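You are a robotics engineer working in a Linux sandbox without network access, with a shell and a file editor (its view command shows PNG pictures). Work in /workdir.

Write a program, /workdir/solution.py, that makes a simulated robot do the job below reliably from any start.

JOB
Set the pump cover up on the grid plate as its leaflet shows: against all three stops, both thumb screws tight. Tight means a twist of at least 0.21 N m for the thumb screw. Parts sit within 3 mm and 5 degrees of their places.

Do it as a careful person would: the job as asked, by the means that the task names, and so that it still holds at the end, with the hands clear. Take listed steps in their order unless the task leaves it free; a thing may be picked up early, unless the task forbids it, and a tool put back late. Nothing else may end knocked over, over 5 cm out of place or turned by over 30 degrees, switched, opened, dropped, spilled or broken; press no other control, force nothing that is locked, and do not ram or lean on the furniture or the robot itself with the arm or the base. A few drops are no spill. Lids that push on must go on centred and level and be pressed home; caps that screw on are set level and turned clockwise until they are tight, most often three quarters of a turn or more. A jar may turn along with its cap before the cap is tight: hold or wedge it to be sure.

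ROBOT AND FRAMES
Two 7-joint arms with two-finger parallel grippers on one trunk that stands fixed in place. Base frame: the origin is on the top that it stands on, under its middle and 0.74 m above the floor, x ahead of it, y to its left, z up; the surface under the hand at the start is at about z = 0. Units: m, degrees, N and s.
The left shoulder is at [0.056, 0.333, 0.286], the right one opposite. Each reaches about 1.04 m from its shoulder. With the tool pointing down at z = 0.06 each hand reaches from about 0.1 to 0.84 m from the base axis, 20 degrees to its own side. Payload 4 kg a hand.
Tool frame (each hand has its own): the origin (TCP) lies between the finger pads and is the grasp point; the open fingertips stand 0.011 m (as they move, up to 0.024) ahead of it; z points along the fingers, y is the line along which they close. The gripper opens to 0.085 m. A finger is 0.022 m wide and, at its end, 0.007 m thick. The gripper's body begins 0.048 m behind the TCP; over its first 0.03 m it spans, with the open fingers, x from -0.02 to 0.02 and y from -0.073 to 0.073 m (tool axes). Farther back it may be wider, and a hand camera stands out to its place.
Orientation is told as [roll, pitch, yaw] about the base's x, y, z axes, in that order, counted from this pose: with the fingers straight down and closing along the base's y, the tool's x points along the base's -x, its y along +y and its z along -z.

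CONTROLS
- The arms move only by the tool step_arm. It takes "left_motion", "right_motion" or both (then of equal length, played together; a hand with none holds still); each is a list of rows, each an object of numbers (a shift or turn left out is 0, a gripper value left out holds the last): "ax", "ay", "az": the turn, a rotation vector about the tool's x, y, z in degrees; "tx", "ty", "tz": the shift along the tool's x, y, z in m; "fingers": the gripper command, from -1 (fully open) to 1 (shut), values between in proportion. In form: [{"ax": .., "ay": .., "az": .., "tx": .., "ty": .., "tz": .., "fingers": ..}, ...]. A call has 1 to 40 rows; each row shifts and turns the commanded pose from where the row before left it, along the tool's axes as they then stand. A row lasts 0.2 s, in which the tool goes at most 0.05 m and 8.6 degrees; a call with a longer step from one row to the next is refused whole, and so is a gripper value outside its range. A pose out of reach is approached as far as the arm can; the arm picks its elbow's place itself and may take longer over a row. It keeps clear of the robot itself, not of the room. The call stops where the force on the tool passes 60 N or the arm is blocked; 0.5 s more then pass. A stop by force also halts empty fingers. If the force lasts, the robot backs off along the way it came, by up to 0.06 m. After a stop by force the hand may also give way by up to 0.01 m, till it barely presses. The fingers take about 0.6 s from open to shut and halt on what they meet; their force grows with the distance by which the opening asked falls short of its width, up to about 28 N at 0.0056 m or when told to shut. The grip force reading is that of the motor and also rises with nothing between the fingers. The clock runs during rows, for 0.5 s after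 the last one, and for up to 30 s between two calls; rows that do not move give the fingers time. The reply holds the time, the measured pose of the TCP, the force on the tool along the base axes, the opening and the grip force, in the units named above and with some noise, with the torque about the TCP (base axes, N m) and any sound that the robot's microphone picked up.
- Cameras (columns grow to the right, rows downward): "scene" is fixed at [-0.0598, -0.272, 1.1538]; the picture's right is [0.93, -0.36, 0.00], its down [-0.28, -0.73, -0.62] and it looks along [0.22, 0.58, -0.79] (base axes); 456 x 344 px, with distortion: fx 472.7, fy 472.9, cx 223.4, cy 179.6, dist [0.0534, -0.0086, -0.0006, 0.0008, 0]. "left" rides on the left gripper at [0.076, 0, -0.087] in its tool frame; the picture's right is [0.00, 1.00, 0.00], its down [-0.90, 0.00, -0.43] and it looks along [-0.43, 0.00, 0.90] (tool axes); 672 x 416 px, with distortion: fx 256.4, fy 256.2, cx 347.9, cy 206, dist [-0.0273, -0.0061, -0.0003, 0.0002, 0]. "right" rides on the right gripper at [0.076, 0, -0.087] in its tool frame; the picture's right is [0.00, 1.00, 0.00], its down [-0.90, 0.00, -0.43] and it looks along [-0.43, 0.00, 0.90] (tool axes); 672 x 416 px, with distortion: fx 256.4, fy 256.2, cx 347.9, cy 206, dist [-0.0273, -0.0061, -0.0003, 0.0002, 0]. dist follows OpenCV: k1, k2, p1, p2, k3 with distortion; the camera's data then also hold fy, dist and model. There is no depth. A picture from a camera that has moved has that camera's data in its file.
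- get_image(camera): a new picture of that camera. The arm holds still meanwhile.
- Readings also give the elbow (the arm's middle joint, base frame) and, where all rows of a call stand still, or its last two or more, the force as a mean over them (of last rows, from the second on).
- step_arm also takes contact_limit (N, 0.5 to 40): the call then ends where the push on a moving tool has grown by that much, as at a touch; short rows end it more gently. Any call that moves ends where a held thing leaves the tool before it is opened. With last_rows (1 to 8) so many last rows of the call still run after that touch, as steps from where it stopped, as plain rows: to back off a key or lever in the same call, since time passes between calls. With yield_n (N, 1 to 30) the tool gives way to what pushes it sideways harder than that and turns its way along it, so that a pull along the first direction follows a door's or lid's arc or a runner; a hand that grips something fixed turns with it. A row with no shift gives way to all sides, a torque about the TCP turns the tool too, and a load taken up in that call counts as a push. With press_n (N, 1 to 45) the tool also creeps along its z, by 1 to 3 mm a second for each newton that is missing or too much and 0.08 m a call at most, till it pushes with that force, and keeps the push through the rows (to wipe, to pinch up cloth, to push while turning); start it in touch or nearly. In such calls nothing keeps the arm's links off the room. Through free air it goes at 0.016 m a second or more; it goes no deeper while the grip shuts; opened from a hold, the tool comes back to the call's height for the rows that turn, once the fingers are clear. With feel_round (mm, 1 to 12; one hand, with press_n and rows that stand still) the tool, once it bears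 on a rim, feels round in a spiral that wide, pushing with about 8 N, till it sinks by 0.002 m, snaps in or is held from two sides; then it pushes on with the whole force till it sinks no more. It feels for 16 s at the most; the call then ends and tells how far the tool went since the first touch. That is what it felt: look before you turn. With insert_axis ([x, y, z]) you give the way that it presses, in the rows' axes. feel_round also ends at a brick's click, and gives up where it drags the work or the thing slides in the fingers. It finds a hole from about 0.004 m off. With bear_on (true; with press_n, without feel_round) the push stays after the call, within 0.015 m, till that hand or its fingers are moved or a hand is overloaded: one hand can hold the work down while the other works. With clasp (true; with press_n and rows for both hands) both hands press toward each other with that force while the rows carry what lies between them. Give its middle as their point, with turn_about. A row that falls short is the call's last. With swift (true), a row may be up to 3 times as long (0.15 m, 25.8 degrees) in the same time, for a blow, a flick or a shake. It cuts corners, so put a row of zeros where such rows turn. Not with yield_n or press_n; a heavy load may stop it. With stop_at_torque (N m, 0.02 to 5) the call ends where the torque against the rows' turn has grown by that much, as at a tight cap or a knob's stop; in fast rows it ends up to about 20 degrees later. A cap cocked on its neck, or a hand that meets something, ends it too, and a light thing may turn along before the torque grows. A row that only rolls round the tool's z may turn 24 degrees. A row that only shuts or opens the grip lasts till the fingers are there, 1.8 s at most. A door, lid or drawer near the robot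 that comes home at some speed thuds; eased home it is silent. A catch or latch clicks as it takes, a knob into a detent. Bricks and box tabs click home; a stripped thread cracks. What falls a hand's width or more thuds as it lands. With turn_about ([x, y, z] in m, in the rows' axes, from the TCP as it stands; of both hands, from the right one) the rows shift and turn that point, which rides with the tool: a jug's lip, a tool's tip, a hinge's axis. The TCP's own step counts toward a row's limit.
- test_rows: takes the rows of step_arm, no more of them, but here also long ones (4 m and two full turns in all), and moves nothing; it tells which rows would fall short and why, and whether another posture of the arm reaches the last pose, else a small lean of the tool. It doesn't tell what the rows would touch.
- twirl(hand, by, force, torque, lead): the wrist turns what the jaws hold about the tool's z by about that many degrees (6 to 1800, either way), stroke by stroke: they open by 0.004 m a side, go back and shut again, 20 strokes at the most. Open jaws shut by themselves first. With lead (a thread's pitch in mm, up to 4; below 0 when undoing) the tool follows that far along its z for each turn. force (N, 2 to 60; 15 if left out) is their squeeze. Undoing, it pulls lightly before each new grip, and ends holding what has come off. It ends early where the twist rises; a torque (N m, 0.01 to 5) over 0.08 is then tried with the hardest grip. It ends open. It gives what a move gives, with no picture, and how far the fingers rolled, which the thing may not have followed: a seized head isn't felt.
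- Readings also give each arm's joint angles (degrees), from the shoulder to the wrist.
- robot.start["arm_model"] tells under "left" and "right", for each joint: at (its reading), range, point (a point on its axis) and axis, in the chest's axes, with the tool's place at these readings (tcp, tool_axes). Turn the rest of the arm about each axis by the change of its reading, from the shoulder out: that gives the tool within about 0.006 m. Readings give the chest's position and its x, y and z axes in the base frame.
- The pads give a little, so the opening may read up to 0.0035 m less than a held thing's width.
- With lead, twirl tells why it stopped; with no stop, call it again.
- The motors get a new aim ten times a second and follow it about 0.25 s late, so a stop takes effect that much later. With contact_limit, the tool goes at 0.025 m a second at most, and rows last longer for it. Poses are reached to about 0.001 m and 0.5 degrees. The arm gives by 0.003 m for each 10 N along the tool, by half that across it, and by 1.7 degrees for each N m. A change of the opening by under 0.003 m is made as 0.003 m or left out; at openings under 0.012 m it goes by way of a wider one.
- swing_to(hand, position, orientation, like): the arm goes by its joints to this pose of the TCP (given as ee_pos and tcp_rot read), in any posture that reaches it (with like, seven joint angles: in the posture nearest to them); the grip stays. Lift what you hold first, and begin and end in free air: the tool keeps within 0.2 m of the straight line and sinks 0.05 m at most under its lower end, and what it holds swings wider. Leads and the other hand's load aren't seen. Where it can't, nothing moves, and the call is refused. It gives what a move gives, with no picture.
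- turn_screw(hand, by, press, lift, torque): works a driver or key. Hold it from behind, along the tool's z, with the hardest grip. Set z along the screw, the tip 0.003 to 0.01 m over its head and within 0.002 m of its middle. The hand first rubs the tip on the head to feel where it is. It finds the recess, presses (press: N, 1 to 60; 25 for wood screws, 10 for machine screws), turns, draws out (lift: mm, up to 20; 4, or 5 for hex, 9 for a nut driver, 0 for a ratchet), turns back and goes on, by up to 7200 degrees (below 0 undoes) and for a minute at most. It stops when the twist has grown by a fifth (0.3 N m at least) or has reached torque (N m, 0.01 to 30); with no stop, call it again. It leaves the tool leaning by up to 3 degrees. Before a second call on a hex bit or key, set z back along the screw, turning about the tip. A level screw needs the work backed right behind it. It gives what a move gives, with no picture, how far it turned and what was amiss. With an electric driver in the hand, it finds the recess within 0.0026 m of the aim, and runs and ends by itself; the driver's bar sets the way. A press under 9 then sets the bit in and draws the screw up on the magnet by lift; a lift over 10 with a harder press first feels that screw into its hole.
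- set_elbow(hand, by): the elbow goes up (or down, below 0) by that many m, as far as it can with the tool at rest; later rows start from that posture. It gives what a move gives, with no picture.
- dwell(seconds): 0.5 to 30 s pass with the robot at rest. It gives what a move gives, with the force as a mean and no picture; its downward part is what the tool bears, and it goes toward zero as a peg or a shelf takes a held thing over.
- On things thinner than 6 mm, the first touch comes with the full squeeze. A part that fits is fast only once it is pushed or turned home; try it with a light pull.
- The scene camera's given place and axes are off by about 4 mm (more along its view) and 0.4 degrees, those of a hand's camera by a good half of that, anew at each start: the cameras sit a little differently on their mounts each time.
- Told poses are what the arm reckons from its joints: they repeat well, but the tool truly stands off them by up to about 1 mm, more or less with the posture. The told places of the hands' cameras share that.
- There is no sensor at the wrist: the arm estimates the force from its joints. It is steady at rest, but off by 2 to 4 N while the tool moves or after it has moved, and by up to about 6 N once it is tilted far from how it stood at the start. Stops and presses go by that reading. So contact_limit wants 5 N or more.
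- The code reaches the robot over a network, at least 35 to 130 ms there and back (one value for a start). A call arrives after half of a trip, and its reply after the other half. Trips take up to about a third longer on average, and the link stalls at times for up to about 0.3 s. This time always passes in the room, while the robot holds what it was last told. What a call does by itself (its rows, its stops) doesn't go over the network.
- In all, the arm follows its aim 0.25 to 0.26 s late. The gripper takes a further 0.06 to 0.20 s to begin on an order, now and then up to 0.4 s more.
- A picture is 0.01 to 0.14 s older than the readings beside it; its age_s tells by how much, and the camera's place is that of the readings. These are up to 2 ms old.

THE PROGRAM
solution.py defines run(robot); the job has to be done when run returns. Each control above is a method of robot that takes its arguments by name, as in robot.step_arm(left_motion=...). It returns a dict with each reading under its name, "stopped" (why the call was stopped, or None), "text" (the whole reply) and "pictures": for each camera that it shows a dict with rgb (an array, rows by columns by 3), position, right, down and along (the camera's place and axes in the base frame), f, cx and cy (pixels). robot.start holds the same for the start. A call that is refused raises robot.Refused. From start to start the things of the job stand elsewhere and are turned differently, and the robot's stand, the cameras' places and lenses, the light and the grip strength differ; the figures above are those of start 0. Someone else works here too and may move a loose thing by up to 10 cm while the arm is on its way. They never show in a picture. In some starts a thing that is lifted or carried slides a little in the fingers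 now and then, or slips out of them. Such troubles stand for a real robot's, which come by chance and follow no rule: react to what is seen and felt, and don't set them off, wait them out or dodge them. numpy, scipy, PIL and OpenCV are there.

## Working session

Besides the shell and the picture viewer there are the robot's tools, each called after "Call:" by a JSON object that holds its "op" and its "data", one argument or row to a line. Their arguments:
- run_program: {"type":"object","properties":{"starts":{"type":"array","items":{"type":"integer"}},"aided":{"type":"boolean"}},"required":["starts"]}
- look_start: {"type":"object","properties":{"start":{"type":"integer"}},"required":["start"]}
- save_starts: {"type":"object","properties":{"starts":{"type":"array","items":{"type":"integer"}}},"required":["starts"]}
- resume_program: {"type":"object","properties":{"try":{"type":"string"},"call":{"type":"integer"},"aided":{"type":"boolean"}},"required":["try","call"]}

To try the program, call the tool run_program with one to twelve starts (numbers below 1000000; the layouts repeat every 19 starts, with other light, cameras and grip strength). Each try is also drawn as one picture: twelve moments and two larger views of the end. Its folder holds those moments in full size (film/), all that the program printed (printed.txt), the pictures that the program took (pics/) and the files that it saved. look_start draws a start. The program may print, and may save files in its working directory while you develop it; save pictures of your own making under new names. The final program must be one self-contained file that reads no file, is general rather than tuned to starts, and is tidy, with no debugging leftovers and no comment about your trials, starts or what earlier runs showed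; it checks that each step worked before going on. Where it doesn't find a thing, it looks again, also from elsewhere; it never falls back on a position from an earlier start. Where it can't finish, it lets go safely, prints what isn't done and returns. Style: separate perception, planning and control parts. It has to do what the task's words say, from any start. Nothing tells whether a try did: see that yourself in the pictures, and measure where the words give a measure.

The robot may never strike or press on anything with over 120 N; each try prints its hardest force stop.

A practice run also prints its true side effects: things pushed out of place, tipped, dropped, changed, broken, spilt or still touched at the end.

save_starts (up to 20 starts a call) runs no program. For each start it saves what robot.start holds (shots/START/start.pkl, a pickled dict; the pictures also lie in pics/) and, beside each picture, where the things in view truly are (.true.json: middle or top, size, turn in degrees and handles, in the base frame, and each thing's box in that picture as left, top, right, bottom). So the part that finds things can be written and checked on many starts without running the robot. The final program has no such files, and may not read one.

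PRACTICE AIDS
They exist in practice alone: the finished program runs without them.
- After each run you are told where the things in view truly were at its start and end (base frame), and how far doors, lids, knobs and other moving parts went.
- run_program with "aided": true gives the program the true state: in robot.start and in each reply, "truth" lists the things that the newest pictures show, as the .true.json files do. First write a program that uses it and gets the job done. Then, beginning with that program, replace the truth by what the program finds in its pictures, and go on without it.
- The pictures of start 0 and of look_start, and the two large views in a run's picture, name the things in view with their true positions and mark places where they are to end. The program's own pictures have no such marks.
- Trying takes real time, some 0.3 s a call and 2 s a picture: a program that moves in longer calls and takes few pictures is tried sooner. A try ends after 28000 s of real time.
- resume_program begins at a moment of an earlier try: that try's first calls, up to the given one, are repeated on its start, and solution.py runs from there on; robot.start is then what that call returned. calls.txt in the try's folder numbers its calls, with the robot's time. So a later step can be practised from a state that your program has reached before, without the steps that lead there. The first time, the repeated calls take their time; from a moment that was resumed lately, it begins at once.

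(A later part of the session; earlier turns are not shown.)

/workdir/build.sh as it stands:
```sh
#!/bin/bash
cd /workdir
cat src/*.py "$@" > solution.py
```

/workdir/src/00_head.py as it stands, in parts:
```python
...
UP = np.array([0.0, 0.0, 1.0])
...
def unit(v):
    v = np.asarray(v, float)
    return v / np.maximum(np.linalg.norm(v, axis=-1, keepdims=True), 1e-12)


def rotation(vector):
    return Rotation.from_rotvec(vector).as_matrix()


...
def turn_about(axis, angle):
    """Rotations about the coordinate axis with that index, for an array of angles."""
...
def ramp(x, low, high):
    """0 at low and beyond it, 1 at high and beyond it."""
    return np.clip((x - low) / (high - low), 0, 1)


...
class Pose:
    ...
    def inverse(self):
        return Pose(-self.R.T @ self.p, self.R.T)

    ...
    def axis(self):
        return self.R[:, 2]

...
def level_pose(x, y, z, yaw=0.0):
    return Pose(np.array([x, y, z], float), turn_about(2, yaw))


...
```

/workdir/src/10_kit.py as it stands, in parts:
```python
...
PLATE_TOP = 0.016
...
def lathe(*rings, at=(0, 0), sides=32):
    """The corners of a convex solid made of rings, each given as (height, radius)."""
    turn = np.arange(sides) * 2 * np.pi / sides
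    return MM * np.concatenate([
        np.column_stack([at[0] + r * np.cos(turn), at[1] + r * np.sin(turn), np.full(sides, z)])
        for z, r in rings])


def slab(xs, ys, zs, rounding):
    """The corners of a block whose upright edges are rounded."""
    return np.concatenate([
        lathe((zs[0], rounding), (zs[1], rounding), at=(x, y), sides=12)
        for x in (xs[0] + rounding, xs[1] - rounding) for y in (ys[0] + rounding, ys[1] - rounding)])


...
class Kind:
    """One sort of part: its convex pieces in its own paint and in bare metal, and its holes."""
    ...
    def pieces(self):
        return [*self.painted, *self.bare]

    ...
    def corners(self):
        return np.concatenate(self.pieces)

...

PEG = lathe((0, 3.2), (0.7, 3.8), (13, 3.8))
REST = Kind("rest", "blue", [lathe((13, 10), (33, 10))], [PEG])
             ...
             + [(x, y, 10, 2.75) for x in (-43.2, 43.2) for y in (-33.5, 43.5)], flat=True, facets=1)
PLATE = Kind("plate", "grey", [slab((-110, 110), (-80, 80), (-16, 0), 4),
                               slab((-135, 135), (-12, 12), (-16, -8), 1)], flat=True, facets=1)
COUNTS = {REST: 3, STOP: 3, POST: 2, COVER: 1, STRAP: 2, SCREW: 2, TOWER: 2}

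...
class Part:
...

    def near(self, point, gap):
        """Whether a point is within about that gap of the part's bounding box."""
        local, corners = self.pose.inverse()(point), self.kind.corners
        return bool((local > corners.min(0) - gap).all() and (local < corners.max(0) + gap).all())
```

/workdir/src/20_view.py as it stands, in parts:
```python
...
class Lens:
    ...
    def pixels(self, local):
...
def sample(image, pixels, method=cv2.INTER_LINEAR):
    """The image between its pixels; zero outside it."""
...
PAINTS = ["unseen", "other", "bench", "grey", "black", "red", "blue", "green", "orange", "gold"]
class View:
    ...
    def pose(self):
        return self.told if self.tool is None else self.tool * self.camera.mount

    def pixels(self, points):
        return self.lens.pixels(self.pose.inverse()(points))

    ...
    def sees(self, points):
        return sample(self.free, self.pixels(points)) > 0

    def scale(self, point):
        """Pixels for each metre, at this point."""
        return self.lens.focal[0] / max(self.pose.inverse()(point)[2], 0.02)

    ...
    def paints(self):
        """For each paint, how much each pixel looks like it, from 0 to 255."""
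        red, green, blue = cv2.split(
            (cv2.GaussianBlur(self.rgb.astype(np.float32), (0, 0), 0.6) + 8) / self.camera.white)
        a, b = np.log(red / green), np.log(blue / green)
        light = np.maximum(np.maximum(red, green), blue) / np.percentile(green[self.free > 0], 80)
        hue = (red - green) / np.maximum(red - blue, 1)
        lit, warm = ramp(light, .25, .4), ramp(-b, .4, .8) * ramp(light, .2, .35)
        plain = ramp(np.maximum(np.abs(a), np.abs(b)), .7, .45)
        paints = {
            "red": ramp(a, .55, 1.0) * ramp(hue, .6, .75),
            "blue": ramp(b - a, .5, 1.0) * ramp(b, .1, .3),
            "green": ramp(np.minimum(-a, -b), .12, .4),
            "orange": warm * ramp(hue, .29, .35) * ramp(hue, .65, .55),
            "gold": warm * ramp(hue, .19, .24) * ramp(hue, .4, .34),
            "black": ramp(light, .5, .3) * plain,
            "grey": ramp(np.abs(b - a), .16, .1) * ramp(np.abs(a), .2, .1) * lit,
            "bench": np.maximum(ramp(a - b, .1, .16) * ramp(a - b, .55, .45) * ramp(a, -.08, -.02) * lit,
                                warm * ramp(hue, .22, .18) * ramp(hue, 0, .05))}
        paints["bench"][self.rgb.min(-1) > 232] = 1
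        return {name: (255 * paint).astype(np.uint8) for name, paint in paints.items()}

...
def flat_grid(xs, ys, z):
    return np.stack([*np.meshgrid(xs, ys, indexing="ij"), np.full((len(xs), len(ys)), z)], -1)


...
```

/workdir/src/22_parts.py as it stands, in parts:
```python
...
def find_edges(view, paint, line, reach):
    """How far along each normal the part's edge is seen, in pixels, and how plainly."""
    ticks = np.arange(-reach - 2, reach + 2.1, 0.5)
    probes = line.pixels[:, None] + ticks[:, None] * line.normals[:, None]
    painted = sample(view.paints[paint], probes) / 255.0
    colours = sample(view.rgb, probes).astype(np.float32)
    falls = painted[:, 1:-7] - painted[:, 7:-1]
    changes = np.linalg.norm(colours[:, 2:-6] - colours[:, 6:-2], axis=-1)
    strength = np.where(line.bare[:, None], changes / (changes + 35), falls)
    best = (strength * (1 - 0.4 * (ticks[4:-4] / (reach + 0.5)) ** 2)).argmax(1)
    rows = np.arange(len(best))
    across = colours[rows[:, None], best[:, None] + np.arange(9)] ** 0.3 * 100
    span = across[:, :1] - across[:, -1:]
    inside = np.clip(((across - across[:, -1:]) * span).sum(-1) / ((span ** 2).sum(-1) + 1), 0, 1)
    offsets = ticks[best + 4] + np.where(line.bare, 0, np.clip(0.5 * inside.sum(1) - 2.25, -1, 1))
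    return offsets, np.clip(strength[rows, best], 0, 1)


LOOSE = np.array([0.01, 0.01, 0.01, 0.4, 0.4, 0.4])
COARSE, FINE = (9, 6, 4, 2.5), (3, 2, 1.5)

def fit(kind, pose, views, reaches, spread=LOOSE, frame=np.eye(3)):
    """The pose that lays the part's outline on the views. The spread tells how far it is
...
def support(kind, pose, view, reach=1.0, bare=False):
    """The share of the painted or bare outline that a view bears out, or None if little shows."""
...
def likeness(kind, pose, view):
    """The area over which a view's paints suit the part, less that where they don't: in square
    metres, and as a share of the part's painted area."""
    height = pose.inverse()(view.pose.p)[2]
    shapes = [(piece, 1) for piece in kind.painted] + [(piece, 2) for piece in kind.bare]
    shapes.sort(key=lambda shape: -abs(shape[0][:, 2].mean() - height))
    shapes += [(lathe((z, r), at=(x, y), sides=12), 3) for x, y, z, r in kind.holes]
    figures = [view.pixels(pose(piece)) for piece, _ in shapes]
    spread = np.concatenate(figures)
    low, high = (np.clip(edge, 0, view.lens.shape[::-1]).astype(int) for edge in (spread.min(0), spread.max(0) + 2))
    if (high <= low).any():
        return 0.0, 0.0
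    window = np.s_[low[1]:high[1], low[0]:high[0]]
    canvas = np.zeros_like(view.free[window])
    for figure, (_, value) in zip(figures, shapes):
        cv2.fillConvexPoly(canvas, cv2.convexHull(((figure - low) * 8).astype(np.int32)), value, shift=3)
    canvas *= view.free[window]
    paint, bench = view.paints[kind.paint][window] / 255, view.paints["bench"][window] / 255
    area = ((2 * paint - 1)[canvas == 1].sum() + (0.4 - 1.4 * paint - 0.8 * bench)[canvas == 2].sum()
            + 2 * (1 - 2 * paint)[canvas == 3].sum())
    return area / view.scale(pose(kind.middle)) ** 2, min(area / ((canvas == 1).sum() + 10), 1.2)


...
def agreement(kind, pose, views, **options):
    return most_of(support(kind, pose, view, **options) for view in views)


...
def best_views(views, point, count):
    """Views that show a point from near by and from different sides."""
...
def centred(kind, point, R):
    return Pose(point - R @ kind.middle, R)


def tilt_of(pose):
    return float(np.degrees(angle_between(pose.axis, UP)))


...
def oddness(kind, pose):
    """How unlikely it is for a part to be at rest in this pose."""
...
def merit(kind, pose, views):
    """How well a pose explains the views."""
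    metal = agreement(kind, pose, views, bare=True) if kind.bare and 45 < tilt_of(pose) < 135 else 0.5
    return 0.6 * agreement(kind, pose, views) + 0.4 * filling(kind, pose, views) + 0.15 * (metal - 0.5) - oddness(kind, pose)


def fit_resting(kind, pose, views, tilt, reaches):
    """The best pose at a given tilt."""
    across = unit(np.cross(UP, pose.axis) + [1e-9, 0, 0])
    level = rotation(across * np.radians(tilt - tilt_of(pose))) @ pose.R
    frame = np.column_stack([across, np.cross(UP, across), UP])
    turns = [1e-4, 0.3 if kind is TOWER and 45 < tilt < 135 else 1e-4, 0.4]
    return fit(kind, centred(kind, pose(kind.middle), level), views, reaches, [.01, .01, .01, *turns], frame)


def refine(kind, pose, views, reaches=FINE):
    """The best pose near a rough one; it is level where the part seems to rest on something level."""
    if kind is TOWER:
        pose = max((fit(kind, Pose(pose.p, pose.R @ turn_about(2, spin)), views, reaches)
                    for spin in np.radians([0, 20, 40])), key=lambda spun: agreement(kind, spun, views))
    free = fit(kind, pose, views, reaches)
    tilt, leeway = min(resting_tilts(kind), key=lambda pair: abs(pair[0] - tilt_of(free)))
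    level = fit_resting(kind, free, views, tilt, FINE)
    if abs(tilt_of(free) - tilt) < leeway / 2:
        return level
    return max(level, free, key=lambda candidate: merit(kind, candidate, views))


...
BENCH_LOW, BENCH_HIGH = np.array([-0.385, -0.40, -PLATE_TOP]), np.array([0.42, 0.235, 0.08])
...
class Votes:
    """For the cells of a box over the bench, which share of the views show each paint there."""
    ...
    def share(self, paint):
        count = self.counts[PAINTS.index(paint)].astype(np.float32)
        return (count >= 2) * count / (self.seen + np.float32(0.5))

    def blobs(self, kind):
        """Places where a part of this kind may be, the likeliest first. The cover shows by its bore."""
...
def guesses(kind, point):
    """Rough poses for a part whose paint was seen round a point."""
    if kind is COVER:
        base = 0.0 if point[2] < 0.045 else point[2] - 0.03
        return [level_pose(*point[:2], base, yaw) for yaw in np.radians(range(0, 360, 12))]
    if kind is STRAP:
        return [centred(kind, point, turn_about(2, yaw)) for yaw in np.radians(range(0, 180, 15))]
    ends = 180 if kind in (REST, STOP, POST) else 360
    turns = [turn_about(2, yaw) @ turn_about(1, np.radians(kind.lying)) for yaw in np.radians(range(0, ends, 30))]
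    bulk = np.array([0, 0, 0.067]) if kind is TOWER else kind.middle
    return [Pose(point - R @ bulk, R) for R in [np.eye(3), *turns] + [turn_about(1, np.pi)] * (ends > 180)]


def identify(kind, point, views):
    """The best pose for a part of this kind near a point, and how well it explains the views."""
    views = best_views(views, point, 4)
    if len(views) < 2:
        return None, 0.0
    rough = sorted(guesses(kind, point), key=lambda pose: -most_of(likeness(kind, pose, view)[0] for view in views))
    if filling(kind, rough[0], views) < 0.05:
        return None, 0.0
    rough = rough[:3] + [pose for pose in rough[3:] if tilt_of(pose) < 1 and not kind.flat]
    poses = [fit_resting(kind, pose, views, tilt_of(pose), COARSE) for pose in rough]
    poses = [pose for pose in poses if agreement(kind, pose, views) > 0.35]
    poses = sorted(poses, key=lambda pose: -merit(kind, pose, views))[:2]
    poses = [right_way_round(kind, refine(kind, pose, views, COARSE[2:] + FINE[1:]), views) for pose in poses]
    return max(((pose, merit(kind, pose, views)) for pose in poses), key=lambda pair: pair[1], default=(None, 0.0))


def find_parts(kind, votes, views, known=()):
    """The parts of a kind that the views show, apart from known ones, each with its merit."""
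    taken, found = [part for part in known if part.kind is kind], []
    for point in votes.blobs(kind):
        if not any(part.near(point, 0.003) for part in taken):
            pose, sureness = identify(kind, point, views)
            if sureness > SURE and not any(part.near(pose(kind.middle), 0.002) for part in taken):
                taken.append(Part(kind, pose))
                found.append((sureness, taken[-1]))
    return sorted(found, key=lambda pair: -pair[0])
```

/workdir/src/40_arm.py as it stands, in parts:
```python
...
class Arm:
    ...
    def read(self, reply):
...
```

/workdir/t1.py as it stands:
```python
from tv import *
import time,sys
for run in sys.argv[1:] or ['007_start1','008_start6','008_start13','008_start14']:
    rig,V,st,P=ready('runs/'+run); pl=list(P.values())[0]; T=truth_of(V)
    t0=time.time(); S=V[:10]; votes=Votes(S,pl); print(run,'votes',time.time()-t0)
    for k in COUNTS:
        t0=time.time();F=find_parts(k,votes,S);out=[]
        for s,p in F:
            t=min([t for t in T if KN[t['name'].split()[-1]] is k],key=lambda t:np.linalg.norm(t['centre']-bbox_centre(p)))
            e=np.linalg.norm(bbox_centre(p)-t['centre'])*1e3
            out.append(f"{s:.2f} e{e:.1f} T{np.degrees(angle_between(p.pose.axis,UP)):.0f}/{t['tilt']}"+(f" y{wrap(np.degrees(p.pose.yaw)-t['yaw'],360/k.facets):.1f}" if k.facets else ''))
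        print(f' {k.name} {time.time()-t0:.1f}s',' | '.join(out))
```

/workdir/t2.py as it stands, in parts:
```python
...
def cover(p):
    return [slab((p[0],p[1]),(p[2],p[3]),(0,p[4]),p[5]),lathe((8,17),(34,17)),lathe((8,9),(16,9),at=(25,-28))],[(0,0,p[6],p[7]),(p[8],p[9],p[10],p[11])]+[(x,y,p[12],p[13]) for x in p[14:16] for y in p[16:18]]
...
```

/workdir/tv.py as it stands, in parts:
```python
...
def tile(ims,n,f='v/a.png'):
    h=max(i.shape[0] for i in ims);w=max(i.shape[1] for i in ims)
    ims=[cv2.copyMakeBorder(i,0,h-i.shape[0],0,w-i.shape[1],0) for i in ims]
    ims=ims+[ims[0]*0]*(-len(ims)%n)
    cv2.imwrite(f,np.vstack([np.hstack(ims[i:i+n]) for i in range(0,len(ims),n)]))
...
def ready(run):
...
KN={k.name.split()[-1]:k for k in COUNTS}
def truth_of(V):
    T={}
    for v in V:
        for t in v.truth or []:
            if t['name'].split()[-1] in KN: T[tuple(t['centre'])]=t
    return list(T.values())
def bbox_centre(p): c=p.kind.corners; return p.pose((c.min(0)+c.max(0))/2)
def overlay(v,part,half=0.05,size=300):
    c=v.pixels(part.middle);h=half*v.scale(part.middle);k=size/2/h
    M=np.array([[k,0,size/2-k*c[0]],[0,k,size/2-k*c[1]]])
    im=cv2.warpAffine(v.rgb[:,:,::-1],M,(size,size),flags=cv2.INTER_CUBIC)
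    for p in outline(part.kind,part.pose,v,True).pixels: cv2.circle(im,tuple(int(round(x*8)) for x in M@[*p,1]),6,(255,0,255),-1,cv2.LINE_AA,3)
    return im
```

```bash
cd /workdir && sed -i 's/ + np.arange(9)\] \*\* 0.3 \* 100/ + np.arange(9)] ** 2.2/' src/22_parts.py && python3 - <<'E'
p='/workdir/src/10_kit.py';s=open(p).read()
i=s.index('PEG = lathe');j=s.index('PLATE = Kind')
s=s[:i]+'''PEG = lathe((0, 3.1), (0.7, 3.7), (13, 3.7))
REST = Kind("rest", "blue", [lathe((13, 9.8), (32, 9.8), (33, 8.8))], [PEG])
STOP = Kind("stop", "red", [lathe((13, 7.9), (48.2, 7.9), (51, 5.1))], [PEG])
POST = Kind("heel post", "green", [lathe((13, 8.9), (40.3, 8.9), (41, 8.2))],
            [PEG, lathe((41, 3.7), (50.5, 3.7), (52, 2.4))])
TOWER = Kind("tower", "black", [lathe((13, 7.9), (17, 7.9)), lathe((17, 4.9), (55, 4.9)),
                                lathe((54.5, 8), (59.5, 15), (75, 15), (81, 8), sides=6)],
             [PEG], lying=84.0, facets=6)
SCREW = Kind("thumb screw", "gold", [lathe((46, 7.9), (57, 7.9)), lathe((57, 14), (68.2, 14), (69, 13.4))],
             [lathe((0, 2.8), (1, 3.6), (46, 3.8))], lying=80.0)
STRAP = Kind("strap", "orange", [slab((-31.8, 39.9), (-10, 10), (0, 11.8), 2)],
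             holes=[(0, 0, 12, 4.5), (30, 0, 12, 4)], flat=True, facets=1)
COVER = Kind("cover", "grey", [slab((-51, 51), (-41.6, 51.4), (0, 8.5), 7.5), lathe((8, 17), (34, 16.5)),
                               lathe((8, 9), (17, 9), at=(25.8, -28))],
             holes=[(0, 0, 33.6, 9.2), (25.8, -28, 17, 5)]
             + [(x, y, 8.5, 2.8) for x in (-43, 43) for y in (-33.75, 43.3)], flat=True, facets=1)
'''+s[j:]
open(p,'w').write(s)
p='/workdir/src/22_parts.py';s=open(p).read()
s=s.replace('''    free = fit(kind, pose, views, reaches)
    tilt, leeway''','''    starts = [pose]
    if kind is SCREW and 45 < tilt_of(pose) < 135:
        starts += [tilted(kind, pose, tilt_of(pose) + change) for change in (-18, -9, 9, 18)]
    free = max((fit(kind, start, views, reaches) for start in starts), key=lambda p: merit(kind, p, views))
    tilt, leeway''')
s=s.replace('''def fit_resting(kind, pose, views, tilt, reaches):
    """The best pose at a given tilt."""
    across = unit(np.cross(UP, pose.axis) + [1e-9, 0, 0])
    level = rotation(across * np.radians(tilt - tilt_of(pose))) @ pose.R
    frame''','''def level_across(pose):
    return unit(np.cross(UP, pose.axis) + [1e-9, 0, 0])


def tilted(kind, pose, tilt):
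    return centred(kind, pose(kind.middle), rotation(level_across(pose) * np.radians(tilt - tilt_of(pose))) @ pose.R)


def fit_resting(kind, pose, views, tilt, reaches):
    """The best pose at a given tilt."""
    across = level_across(pose)
    frame''')
s=s.replace("fit(kind, centred(kind, pose(kind.middle), level), views, reaches,","fit(kind, tilted(kind, pose, tilt), views, reaches,")
s=s.replace("0.15 * (metal - 0.5) - oddness","(0.6 if kind is SCREW else 0.2) * (metal - 0.6) - oddness").replace("< 135 else 0.5\n","< 135 else 0.6\n")
s=s.replace("    if kind is TOWER:\n        pose = max(","    if kind is TOWER:\n        pose = max(")
open(p,'w').write(s)
E
./build.sh; python3 t1.py
```

```text
007_start1 votes 2.5315072536468506
 rest 0.5s 0.71 e2.1 T0/0 | 0.70 e0.9 T0/0
 stop 2.6s 0.72 e1.4 T0/0 | 0.71 e1.4 T0/0 | 0.66 e1.6 T0/0
 heel post 0.8s 0.67 e1.0 T0/0 | 0.65 e1.7 T0/0
 cover 3.6s 0.89 e2.0 T0/0 y0.2
 strap 1.9s 0.71 e2.1 T0/0 y-0.2 | 0.68 e2.2 T0/0 y-0.2
 thumb screw 2.6s 1.18 e1.8 T80/80
 tower 2.5s 0.66 e1.4 T0/0 y1.3 | 0.62 e1.3 T0/0 y1.0 | 0.51 e203.8 T84/0 y-18.5
008_start6 votes 1.3549504280090332
 rest 0.7s 0.78 e0.4 T0/0 | 0.75 e0.6 T0/0
 stop 1.4s 0.88 e0.8 T90/90 | 0.76 e0.4 T0/0 | 0.71 e0.5 T0/0
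 heel post 0.3s 1.00 e0.9 T90/90 | 1.00 e0.7 T90/90
 cover 1.3s 0.92 e0.9 T0/0 y-0.3
 strap 1.0s 0.89 e0.5 T0/0 y0.1 | 0.86 e0.6 T0/0 y0.1
 thumb screw 0.7s 1.20 e0.8 T80/80 | 0.93 e0.5 T0/0
 tower 2.3s 0.78 e0.7 T0/0 y0.4 | 0.70 e0.7 T0/0 y-0.1 | 0.55 e134.5 T180/0 y1.6 | 0.51 e169.7 T180/0 y3.5
008_start13 votes 1.3322131633758545
 rest 0.5s 0.71 e0.5 T0/0 | 0.70 e0.6 T0/0 | 0.62 e0.5 T0/0
 stop 1.0s 0.79 e0.1 T0/0 | 0.68 e0.3 T0/0 | 0.60 e0.5 T0/0
 heel post 0.4s 0.68 e1.3 T0/0 | 0.65 e0.8 T0/0
 cover 1.5s 0.90 e0.5 T0/0 y-0.2
 strap 0.8s 0.80 e0.8 T0/0 y0.2 | 0.69 e0.3 T0/0 y0.3
 thumb screw 0.6s 1.01 e8.0 T80/98 | 0.88 e0.6 T0/0
 tower 2.1s 0.73 e0.5 T0/0 y0.1 | 0.65 e0.5 T0/0 y0.5
008_start14 votes 1.2792541980743408
 rest 0.5s 0.77 e0.7 T0/0 | 0.74 e0.4 T0/0 | 0.72 e0.6 T0/0
 stop 1.0s 0.77 e0.4 T0/0 | 0.75 e0.5 T0/0 | 0.75 e0.9 T0/0 | 0.56 e578.3 T90/0
 heel post 0.4s 0.78 e1.0 T0/0 | 0.70 e0.7 T0/0
 cover 1.5s 0.91 e1.0 T0/0 y0.2
 strap 0.8s 0.83 e0.6 T0/0 y-0.1 | 0.82 e0.7 T0/0 y0.5
 thumb screw 0.6s 1.14 e0.8 T80/80 | 0.90 e0.8 T0/0
 tower 2.2s 0.78 e0.8 T84/84 y1.4 | 0.74 e0.1 T0/0 y-1.2 | 0.60 e309.1 T84/84 y17.4 | 0.58 e327.0 T84/84 y28.5
```

```bash
cd /workdir && python3 - <<'E'
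p='/workdir/src/22_parts.py';s=open(p).read()
s=s.replace("[turn_about(1, np.pi)] * (ends > 180)]","[turn_about(1, np.pi)] * (kind is not POST)]")
s=s.replace("if tilt_of(pose) < 1 and not kind.flat]","if abs(pose.axis[2]) > 0.99 and not kind.flat]")
open(p,'w').write(s)
E
./build.sh; cat > t.py <<'E'
from tv import *
ims=[]
for run,n,tl in [('008_start14','stop',0),('008_start13','screw',98),('007_start1','screw',80),('008_start6','rest',180)]:
    rig,V,st,P=ready('runs/'+run); T=truth_of(V);k=KN[n]
    for t in [t for t in T if n in t['name'] and t['tilt']==tl][:2]:
      for S in (V[:10],V):
        c=np.array(t['centre']);
        if n=='screw':
            F=find_parts(k,Votes(S,list(P.values())[0],list(P.values())[0].inverse()(c)-.06,list(P.values())[0].inverse()(c)+.06),S)
            if not F: print('none',c,[round(v.scale(c)) for v in S if v.sees(c)]); continue
            pose=F[0][1].pose
        else: pose,s=identify(k,c,S)
        W=best_views(S,pose(k.middle),4)
        print(n,tl,round(tilt_of(pose),1),(bbox_centre(Part(k,pose))-c)*1e3,[round(support(k,pose,v) or 0,2) for v in W],[round(likeness(k,pose,v)[1],2) for v in W],[round(support(k,pose,v,bare=True) or 0,2) for v in W],round(oddness(k,pose),2))
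        if tl==98: ims+=[overlay(v,Part(k,pose),.06) for v in W]
tile(ims,4)
E
python3 t.py
```

```text
stop 0 0.0 [-0.2222 -0.2597 -0.7767] [0.96, 1.0, 1.0, 1.0] [np.float64(0.22), np.float64(0.33), np.float64(0.37), np.float64(0.44)] [0, 0, 1.0, 0.97] 0.0
stop 0 0.0 [ 0.17   -0.2199  0.3386] [0.6, 1.0, 1.0, 0.96] [np.float64(0.26), np.float64(0.54), np.float64(0.57), np.float64(0.19)] [0, 0.94, 0.99, 0] 0.0
stop 0 0.0 [-0.0989  0.0444 -0.4267] [1.0, 1.0, 1.0, 1.0] [np.float64(0.38), np.float64(0.36), np.float64(0.52), np.float64(0.28)] [0, 0, 0.78, 0.93] 0.0
stop 0 0.0 [ 0.0489 -0.0838 -0.1843] [1.0, 0.62, 1.0, 1.0] [np.float64(0.64), np.float64(0.27), np.float64(0.52), np.float64(0.38)] [0.49, 0, 0.59, 0] 0.0
screw 98 80.0 [ 1.5727 -1.6821 -7.5673] [0.8, 0.81, 0.97, 0.8] [np.float64(0.99), np.float64(0.75), np.float64(0.81), np.float64(0.43)] [0.82, 0.92, 0.76, 0] 0.0
screw 98 97.5 [0.2783 0.589  0.6911] [0.86, 0.82, 0.85, 0.87] [np.float64(0.73), np.float64(0.67), np.float64(0.84), np.float64(0.88)] [0.94, 0.95, 0.97, 0.93] 0.12
screw 80 80.0 [-0.6674  1.5411  0.5168] [1.0, 1.0, 1.0, 1.0] [np.float64(1.03), np.float64(0.87), np.float64(0.92), np.float64(0.52)] [0.89, 0.98, 0.91, 0.98] 0.0
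screw 80 80.0 [ 0.3348  0.5799 -0.1645] [0.74, 0.71, 0.81, 0.86] [np.float64(0.55), np.float64(0.7), np.float64(0.77), np.float64(0.78)] [0.92, 0.94, 0.89, 0.99] 0.0
none [ 0.308 -0.22   0.01 ] [920, 757, 691, 798, 647]
none [ 0.308 -0.22   0.01 ] [920, 757, 691, 798, 647, 1094, 737, 860, 1066, 861, 1076, 1124, 1186, 1240]
rest 180 180.0 [ 0.6609 -0.8511 -0.3958] [0.94, 0.8, 0.84, 0.84] [np.float64(0.21), np.float64(0.05), np.float64(0.32), np.float64(0.31)] [0, 0, 1.0, 0] 0.0
rest 180 180.0 [-0.0806 -1.0337 -0.9306] [0.88, 0.6, 0.74, 0.84] [np.float64(0.59), np.float64(0.27), np.float64(0.37), np.float64(0.62)] [0.53, 0, 0, 1.0] 0.0
```

View /workdir/v/a.png

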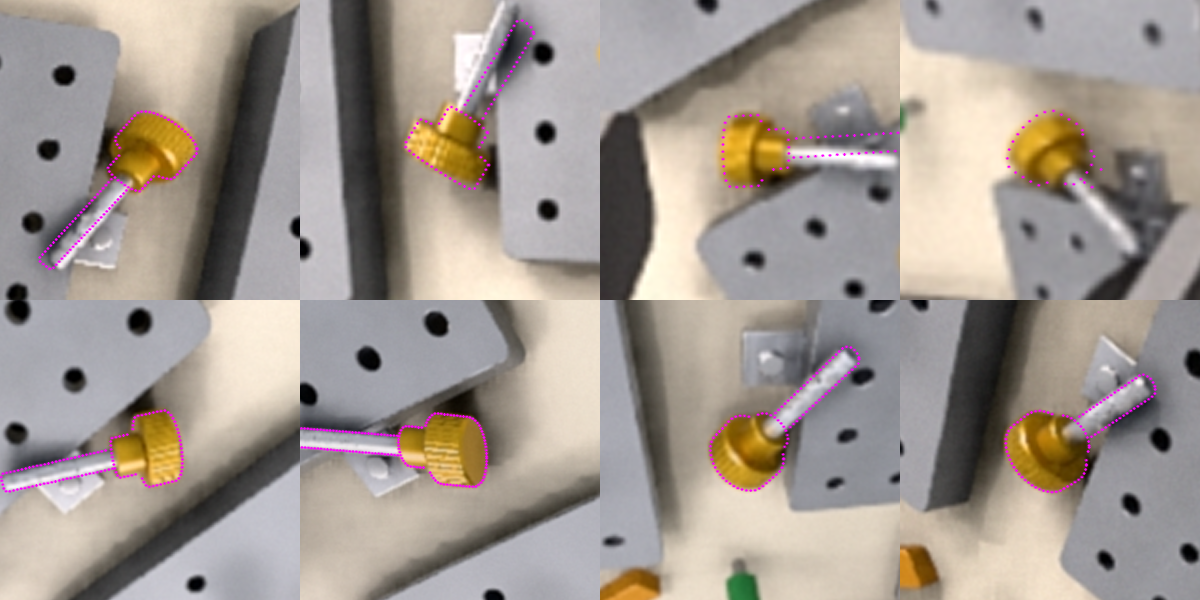

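```bash
cd /workdir && python3 - <<'E'
p='/workdir/src/22_parts.py';s=open(p).read()
s=s.replace('''    area = ((2 * paint - 1)[canvas == 1].sum()''','''    core = cv2.erode((canvas == 1).astype(np.uint8), np.ones((3, 3), np.uint8), borderValue=0) > 0
    area = ((2 * paint - 1)[core].sum()''').replace("min(area / ((canvas == 1).sum() + 10), 1.2)","min(area / (core.sum() + 5), 1.2)")
open(p,'w').write(s)
E
./build.sh; cat > t.py <<'E'
from tv import *
ims=[]
rig,V,st,P=ready('runs/007_start1');pl=list(P.values())[0];c=np.array([.308,-.22,.01]);S=V[:10]
for b in Votes(S,pl).blobs(SCREW): print(b,identify(SCREW,b,S)[1])
for v in best_views(S,c,5):
    p=v.pixels(c);h=0.06*v.scale(c);k=120/h;M=np.array([[k,0,120-k*p[0]],[0,k,120-k*p[1]]])
    ims+=[np.vstack([cv2.warpAffine(x,M,(240,240),flags=cv2.INTER_CUBIC) for x in (v.rgb[:,:,::-1],np.dstack([v.paints['bench'],v.paints['gold'],v.paints['orange']]))])]
tile(ims,5)
E
python3 t.py
```

```text
[ 0.265  -0.072   0.0166] 0.7912966708700117
[ 0.3331 -0.2152  0.0167] 0.6006998010858071
[ 0.0059 -0.2255  0.0068] 0.0
[ 0.337  -0.2179  0.0132] 0.5725342974884576
[ 0.0217 -0.225   0.0077] 0.0
[ 0.3302 -0.2091  0.0267] 0.581608013334137
[ 0.0403 -0.2244  0.0072] 0.0
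[ 0.1379 -0.2244  0.0037] 0.0
```

View /workdir/v/a.png

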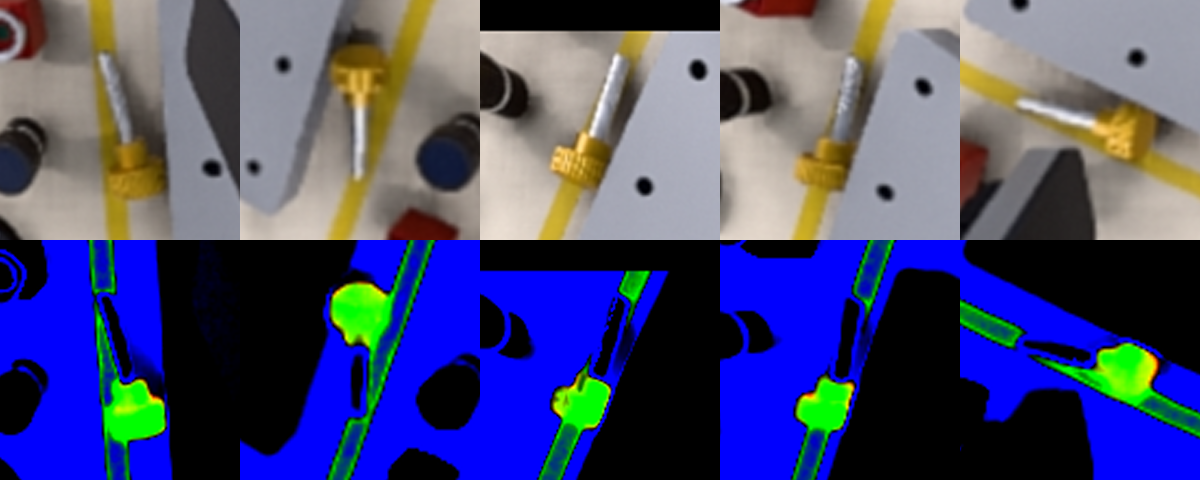

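```bash
cd /workdir && python3 - <<'E'
p='/workdir/src/20_view.py';s=open(p).read()
s=s.replace('"gold": warm * ramp(hue, .19, .24)','"gold": warm * ramp(hue, .215, .255)').replace("warm * ramp(hue, .22, .18)","warm * ramp(hue, .25, .22)")
open(p,'w').write(s)
E
./build.sh; cat > t.py <<'E'
from tv import *
ims=[]
for run in ['007_start1','008_start6','008_start13','008_start14']:
    rig,V,st,P=ready('runs/'+run);pl=list(P.values())[0]
    H={tuple(t['centre']):t for v in V for t in v.truth or [] if 'holder' in t['name']}
    for t in H.values():
        pose=level_pose(*t['centre'][:2],t['size'][2],np.radians(t['yaw']))
        g=pose(flat_grid(np.arange(-.06,.06,.0005),np.arange(-.1,.1,.0005),0))
        W=best_views(V,pose.p,4);im=np.median([sample(v.rgb,v.pixels(g)) for v in W],0).astype(np.uint8)
        ims.append(im[:,:,::-1]);d=(im[...,1]<np.median(im[...,1])*.45).astype(np.uint8)
        n,l,s,c=cv2.connectedComponentsWithStats(d)
        print(t['name'],[(round(y/2-60,1),round(x/2-100,1),round(np.sqrt(a/np.pi)/2,1)) for (x,y),a in zip(c.tolist(),s[:,4].tolist()) if 100<a<400 and abs(y/2-60)<42])
    hs=[]
    for v in V:
        f=(v.rgb+8.)/v.camera.white;h=(f[...,0]-f[...,1])/np.maximum(f[...,0]-f[...,2],1)
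        tp=pl(np.array([(.29,y,-.016) for y in np.arange(-.3,.2,.01)]));px=v.pixels(tp)
        ok=v.sees(tp)&(sample(np.log(f[...,2]/f[...,1]).astype(np.float32),px)<-.8)
        if ok.sum()>3: hs.append(np.median(sample(h.astype(np.float32),px[ok])))
    print('tape hue',np.percentile(hs,[10,50,90]))
tile(ims,4)
E
python3 t.py | sed 's/np.float64//g'
```

```text
clamp holder [(-28.2, -62.2, (4.0)), (-28.1, 0.0, (3.9)), (-28.1, 62.1, (3.8)), (27.7, -61.9, (4.1)), (27.9, 0.2, (4.0)), (28.0, 62.1, (3.9))]
rest and stop holder [(-28.7, -1.4, (4.2)), (-28.5, -63.5, (3.8)), (27.5, -63.4, (4.1)), (27.5, -1.3, (4.2))]
tape hue [0.3076 0.3104 0.3133]
rest and stop holder [(-27.7, -62.3, (4.0)), (-27.5, -0.3, (4.1)), (-27.4, 62.0, (4.4)), (28.5, -62.3, (4.0)), (28.4, -0.3, (4.1)), (28.6, 61.8, (4.3))]
clamp holder [(-27.7, -61.9, (4.1)), (-27.8, 0.0, (3.9)), (-27.5, 61.9, (4.1)), (12.5, -98.4, (3.6)), (28.1, -62.3, (4.2)), (28.3, 61.9, (4.2))]Traceback (most recent call last):
  File "/workdir/t.py", line 19, in <module>
    print('tape hue',np.percentile(hs,[10,50,90]))
                     ~~~~~~~~~~~~~^^^^^^^^^^^^^^^
    return _quantile_unchecked(
        a, q, axis, out, overwrite_input, method, keepdims, weights)
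    return _ureduce(a,
                    func=_quantile_ureduce_func,
    ...<5 lines>...
                    overwrite_input=overwrite_input,
                    method=method)
    r = func(a, **kwargs)
    result = _quantile(arr,
                       quantiles=q,
    ...<2 lines>...
                       out=out,
                       weights=wgt)
    slices_having_nans = np.isnan(arr[-1, ...])
                                  ~~~^^^^^^^^^
IndexError: index -1 is out of bounds for axis 0 with size 0
```

View /workdir/v/a.png

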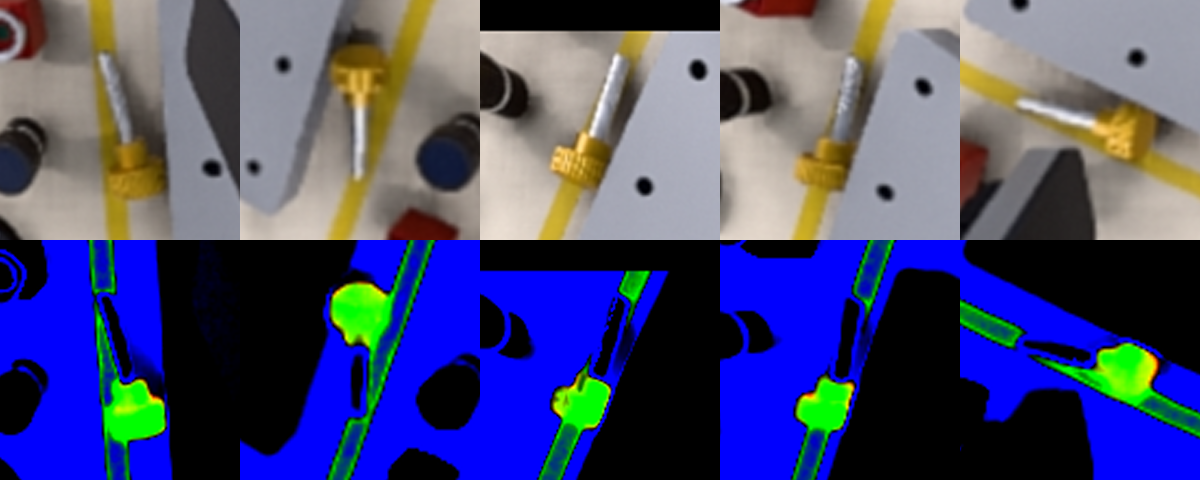

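```bash
cd /workdir && cat > t.py <<'E'
from tv import *
for run in ['007_start1','008_start6','008_start13','008_start14']:
    rig,V,st,P=ready('runs/'+run);pl=list(P.values())[0];T=truth_of(V)
    D={'tape':[],'screw':[],'strap':[]}
    parts=[]
    for k in (SCREW,STRAP):
        for t in T:
            if KN[t['name'].split()[-1]] is k:
                c=np.array(t['centre']);l=pl.inverse()(c);F=find_parts(k,Votes(V,pl,l-.06,l+.06),V)
                parts+=[p for s,p in F[:1]]
    for v in V:
        f=(cv2.GaussianBlur(v.rgb.astype(np.float32),(0,0),.6)+8.)/v.camera.white;h=(f[...,0]-f[...,1])/np.maximum(f[...,0]-f[...,2],1)
        warm=(cv2.erode((np.log(f[...,2]/f[...,1])<-.6).astype(np.uint8),np.ones((2,2)))>0)&(v.free>0)&(f.max(-1)>70)
        rest=warm.copy()
        for p in parts:
            m=v.lens.cover(v.pose.inverse()(p.pose(q)) for q in p.kind.painted)
            D[p.kind.name.split()[-1]].append(h[warm&(m>0)]);rest&=cv2.dilate(m,np.ones((7,7)))==0
        D['tape'].append(h[rest&(h<.5)])
    print(run,len(parts),{k:np.percentile(np.concatenate(x),[2,10,25,50,75,90,98]).round(3).tolist() for k,x in D.items()})
E
python3 t.py
```

```text
007_start1 3 {'tape': [-72.984, 0.179, 0.193, 0.205, 0.23, 0.316, 0.454], 'screw': [0.183, 0.269, 0.278, 0.291, 0.305, 0.322, 0.353], 'strap': [0.384, 0.389, 0.394, 0.401, 0.413, 0.432, 0.456]}
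008_start6 4 {'tape': [-79.707, -61.06, 0.182, 0.192, 0.22, 0.326, 0.437], 'screw': [0.254, 0.262, 0.274, 0.287, 0.301, 0.32, 0.343], 'strap': [0.37, 0.374, 0.378, 0.385, 0.396, 0.407, 0.433]}
008_start13 4 {'tape': [-73.71, 0.148, 0.189, 0.199, 0.217, 0.3, 0.458], 'screw': [0.267, 0.276, 0.284, 0.298, 0.32, 0.342, 0.362], 'strap': [0.382, 0.389, 0.396, 0.405, 0.414, 0.425, 0.45]}
008_start14 4 {'tape': [-72.922, 0.162, 0.186, 0.196, 0.213, 0.285, 0.451], 'screw': [0.262, 0.269, 0.277, 0.286, 0.303, 0.323, 0.346], 'strap': [0.378, 0.384, 0.389, 0.396, 0.405, 0.418, 0.447]}
```

```bash
cd /workdir && python3 - <<'E'
p='/workdir/src/20_view.py';s=open(p).read()
s=s.replace('ramp(hue, .215, .255) * ramp(hue, .4, .34)','ramp(hue, .22, .26) * ramp(hue, .385, .345)').replace("ramp(hue, .29, .35)","ramp(hue, .33, .37)").replace("warm * ramp(hue, .25, .22)","warm * ramp(hue, .255, .225)")
open(p,'w').write(s)
p='/workdir/src/10_kit.py';s=open(p).read()
s=s.replace('''COUNTS =''','''HOLDERS = [Kind("holder", "grey", [slab((-48, 48), (-85, 85), (0, top), 5)], flat=True, facets=2,
                holes=[(x, y, top, 4) for x in (-28, 28) for y in (-62, 0, 62)]) for top in (20, 24)]
COUNTS =''')
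open(p,'w').write(s)
E
cat > src/24_clutter.py <<'E'

def find_holders(votes, views, plate):
    """The loose blocks that parts come in."""
    ground = votes.cells[:, :, 0]
    grey = votes.share("grey")[..., 1:4].mean(-1) * ~Part(PLATE, plate).covers(ground, 0.004)
    offsets = flat_grid(*[np.arange(-27, 28) * votes.CELL] * 2, 0.0)
    yaws = np.radians(np.arange(0, 180, 3))
    scores = []
    for yaw in yaws:
        beyond = (np.abs(offsets @ turn_about(2, yaw))[..., :2] - HOLDERS[0].corners.max(0)[:2]).max(-1)
        inside, ring = beyond < -0.002, np.abs(beyond - 0.008) < 0.005
        kernel = (inside / inside.sum() - ring / ring.sum()).astype(np.float32)
        scores.append(cv2.filter2D(grey.astype(np.float32), -1, kernel, borderType=cv2.BORDER_CONSTANT))
    scores, holders = np.array(scores), []
    for _ in range(4):
        turn, i, j = np.unravel_index(scores.argmax(), scores.shape)
        if scores[turn, i, j] < 0.35:
            break
        scores[:, np.linalg.norm(ground - ground[i, j], axis=-1) < 0.09] = 0
        near = best_views(views, ground[i, j], 5)
        rough = level_pose(*ground[i, j, :2], 0.0, plate.yaw + yaws[turn])
        fits = [Part(kind, fit(kind, rough, near, COARSE + FINE, ON_BENCH)) for kind in HOLDERS]
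        best = max(fits, key=lambda part: agreement(part.kind, part.pose, near))
        if agreement(best.kind, best.pose, near) > 0.5:
            holders.append(best)
    return holders


class Clutter:
    """Things of unknown shape: what is left of a block over the bench once every line of sight
    that reaches the bench has been cut out of it."""
    CELL = 0.003
    LEVELS = np.array([0.003, 0.010, 0.019, 0.030, 0.041])
    TOPS = np.array([0.011, 0.020, 0.031, 0.042, 0.055])

    def __init__(self, plate):
        ticks = [np.arange(a, b, self.CELL) for a, b in zip(BENCH_LOW[:2], BENCH_HIGH[:2] + [0.1, 0])]
        self.plate = plate
        self.cells = plate(np.stack(np.meshgrid(*ticks, self.LEVELS - PLATE_TOP, indexing="ij"), -1))
        self.empty = np.zeros(self.cells.shape[:3], bool)
        self.doubts = np.zeros(self.cells.shape[:3], np.uint8)

    def add(self, view, parts):
        """Takes in a view; what these parts and the plate cover in it is accounted for."""
        into = view.pose.inverse()
        known = view.lens.cover(into(part.pose(piece)) for part in [*parts, Part(PLATE, self.plate)]
                                for piece in part.kind.pieces)
        bench = (view.labels == PAINTS.index("bench")).astype(np.uint8)
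        strange = view.free & (1 - bench) & (1 - cv2.dilate(known, np.ones((7, 7), np.uint8)))
        near = np.linalg.norm(self.cells[:, :, 0] - view.pose.p, axis=-1) < 0.5
        verdicts = sample(cv2.erode(bench, np.ones((2, 2), np.uint8)) + 2 * strange,
                          view.pixels(self.cells[near]), cv2.INTER_NEAREST)
        self.empty[near] |= verdicts == 1
        self.doubts[near] = np.minimum(self.doubts[near] + (verdicts == 2), 9)

    def tops(self):
        """Points on top of the clutter."""
        solid = np.logical_and.accumulate((self.doubts >= 2) & ~self.empty, axis=-1)
        solid &= ndimage.binary_opening(solid[..., 0], np.ones((2, 2)))[..., None]
        points = self.cells[solid]
        points[:, 2] = self.TOPS[np.nonzero(solid)[2]]
        return points
E
python3 - <<'E'
p='/workdir/src/10_kit.py';s=open(p).read()
s=s[:s.index('    def near(')]+'''    def covers(self, points, gap):
        """Which points lie within about that gap of one of the part's pieces."""
        local = self.pose.inverse()(points)
        return np.any([((local > piece.min(0) - gap) & (local < piece.max(0) + gap)).all(-1)
                       for piece in self.kind.pieces], 0)
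'''
open(p,'w').write(s)
p='/workdir/src/22_parts.py';s=open(p).read()
s=s.replace("part.near(","part.covers(").replace("COARSE, FINE =","ON_BENCH = np.array([0.01, 0.01, 0.0005, 1e-4, 1e-4, 0.2])\nCOARSE, FINE =")
open(p,'w').write(s)
E
./build.sh; cat > t.py <<'E'
from tv import *
import time
ims=[]
for run in ['007_start1','008_start6','008_start13','008_start14']:
    rig,V,st,P=ready('runs/'+run);pl=list(P.values())[0];S=V[:10]
    votes=Votes(S,pl);t=time.time();H=find_holders(votes,S,pl);print(time.time()-t,[(h.kind.corners.max(0)[2],h.pose.p,round(np.degrees(h.pose.yaw),1),round(agreement(h.kind,h.pose,best_views(S,h.pose.p,5)),2)) for h in H])
    parts=H+[p for k in COUNTS for s,p in find_parts(k,votes,S)[:COUNTS[k]]]
    C=Clutter(pl);t=time.time()
    for v in S: C.add(v,parts)
    print(time.time()-t,len(parts))
    im=np.zeros((450,630,3),np.uint8)
    def put(pts,col):
        l=pl.inverse()(pts);o=np.argsort(pts[:,2]);l=l[o];x=((l[:,0]+.39)/.0015).astype(int).clip(0,628);y=((.25-l[:,1])/.0015).astype(int).clip(0,448)
        for a in (0,1):
            for b in (0,1): im[y+a,x+b]=((60+pts[o,2:]*3500).clip(0,255)*col).astype(np.uint8)
    for p in parts+[Part(PLATE,pl)]: put(p.pose(p.kind.skin),np.array([1,1,1]))
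    put(C.tops(),np.array([0,.3,1]));ims.append(im)
tile(ims,2)
E
python3 t.py | sed 's/np.float64//g'
```

```text
0.8028464317321777 [((0.02), array([0.3215, 0.2907, 0.0002]), (-89.9), 0.99), ((0.024), array([ 0.3225, -0.1491,  0.0002]), (-89.9), 0.92)]
0.20018291473388672 17
0.5890669822692871 [((0.02), array([0.323 , 0.6396, 0.0006]), (-89.9), 0.99), ((0.024), array([ 0.3365,  0.1982, -0.0002]), (88.8), 0.85)]
0.19439458847045898 17
0.5146462917327881 [((0.024), array([ 0.2295, -0.1489,  0.0004]), (-89.3), 0.77), ((0.02), array([0.2229, 0.2896, 0.0005]), (-90.0), 1.0)]
0.20907974243164062 17
0.610527515411377 [((0.02), array([0.3223, 0.2898, 0.0003]), (-90.0), 0.99), ((0.024), array([ 0.3451, -0.1318,  0.0002]), (-89.8), 0.82)]
0.1947164535522461 17
```

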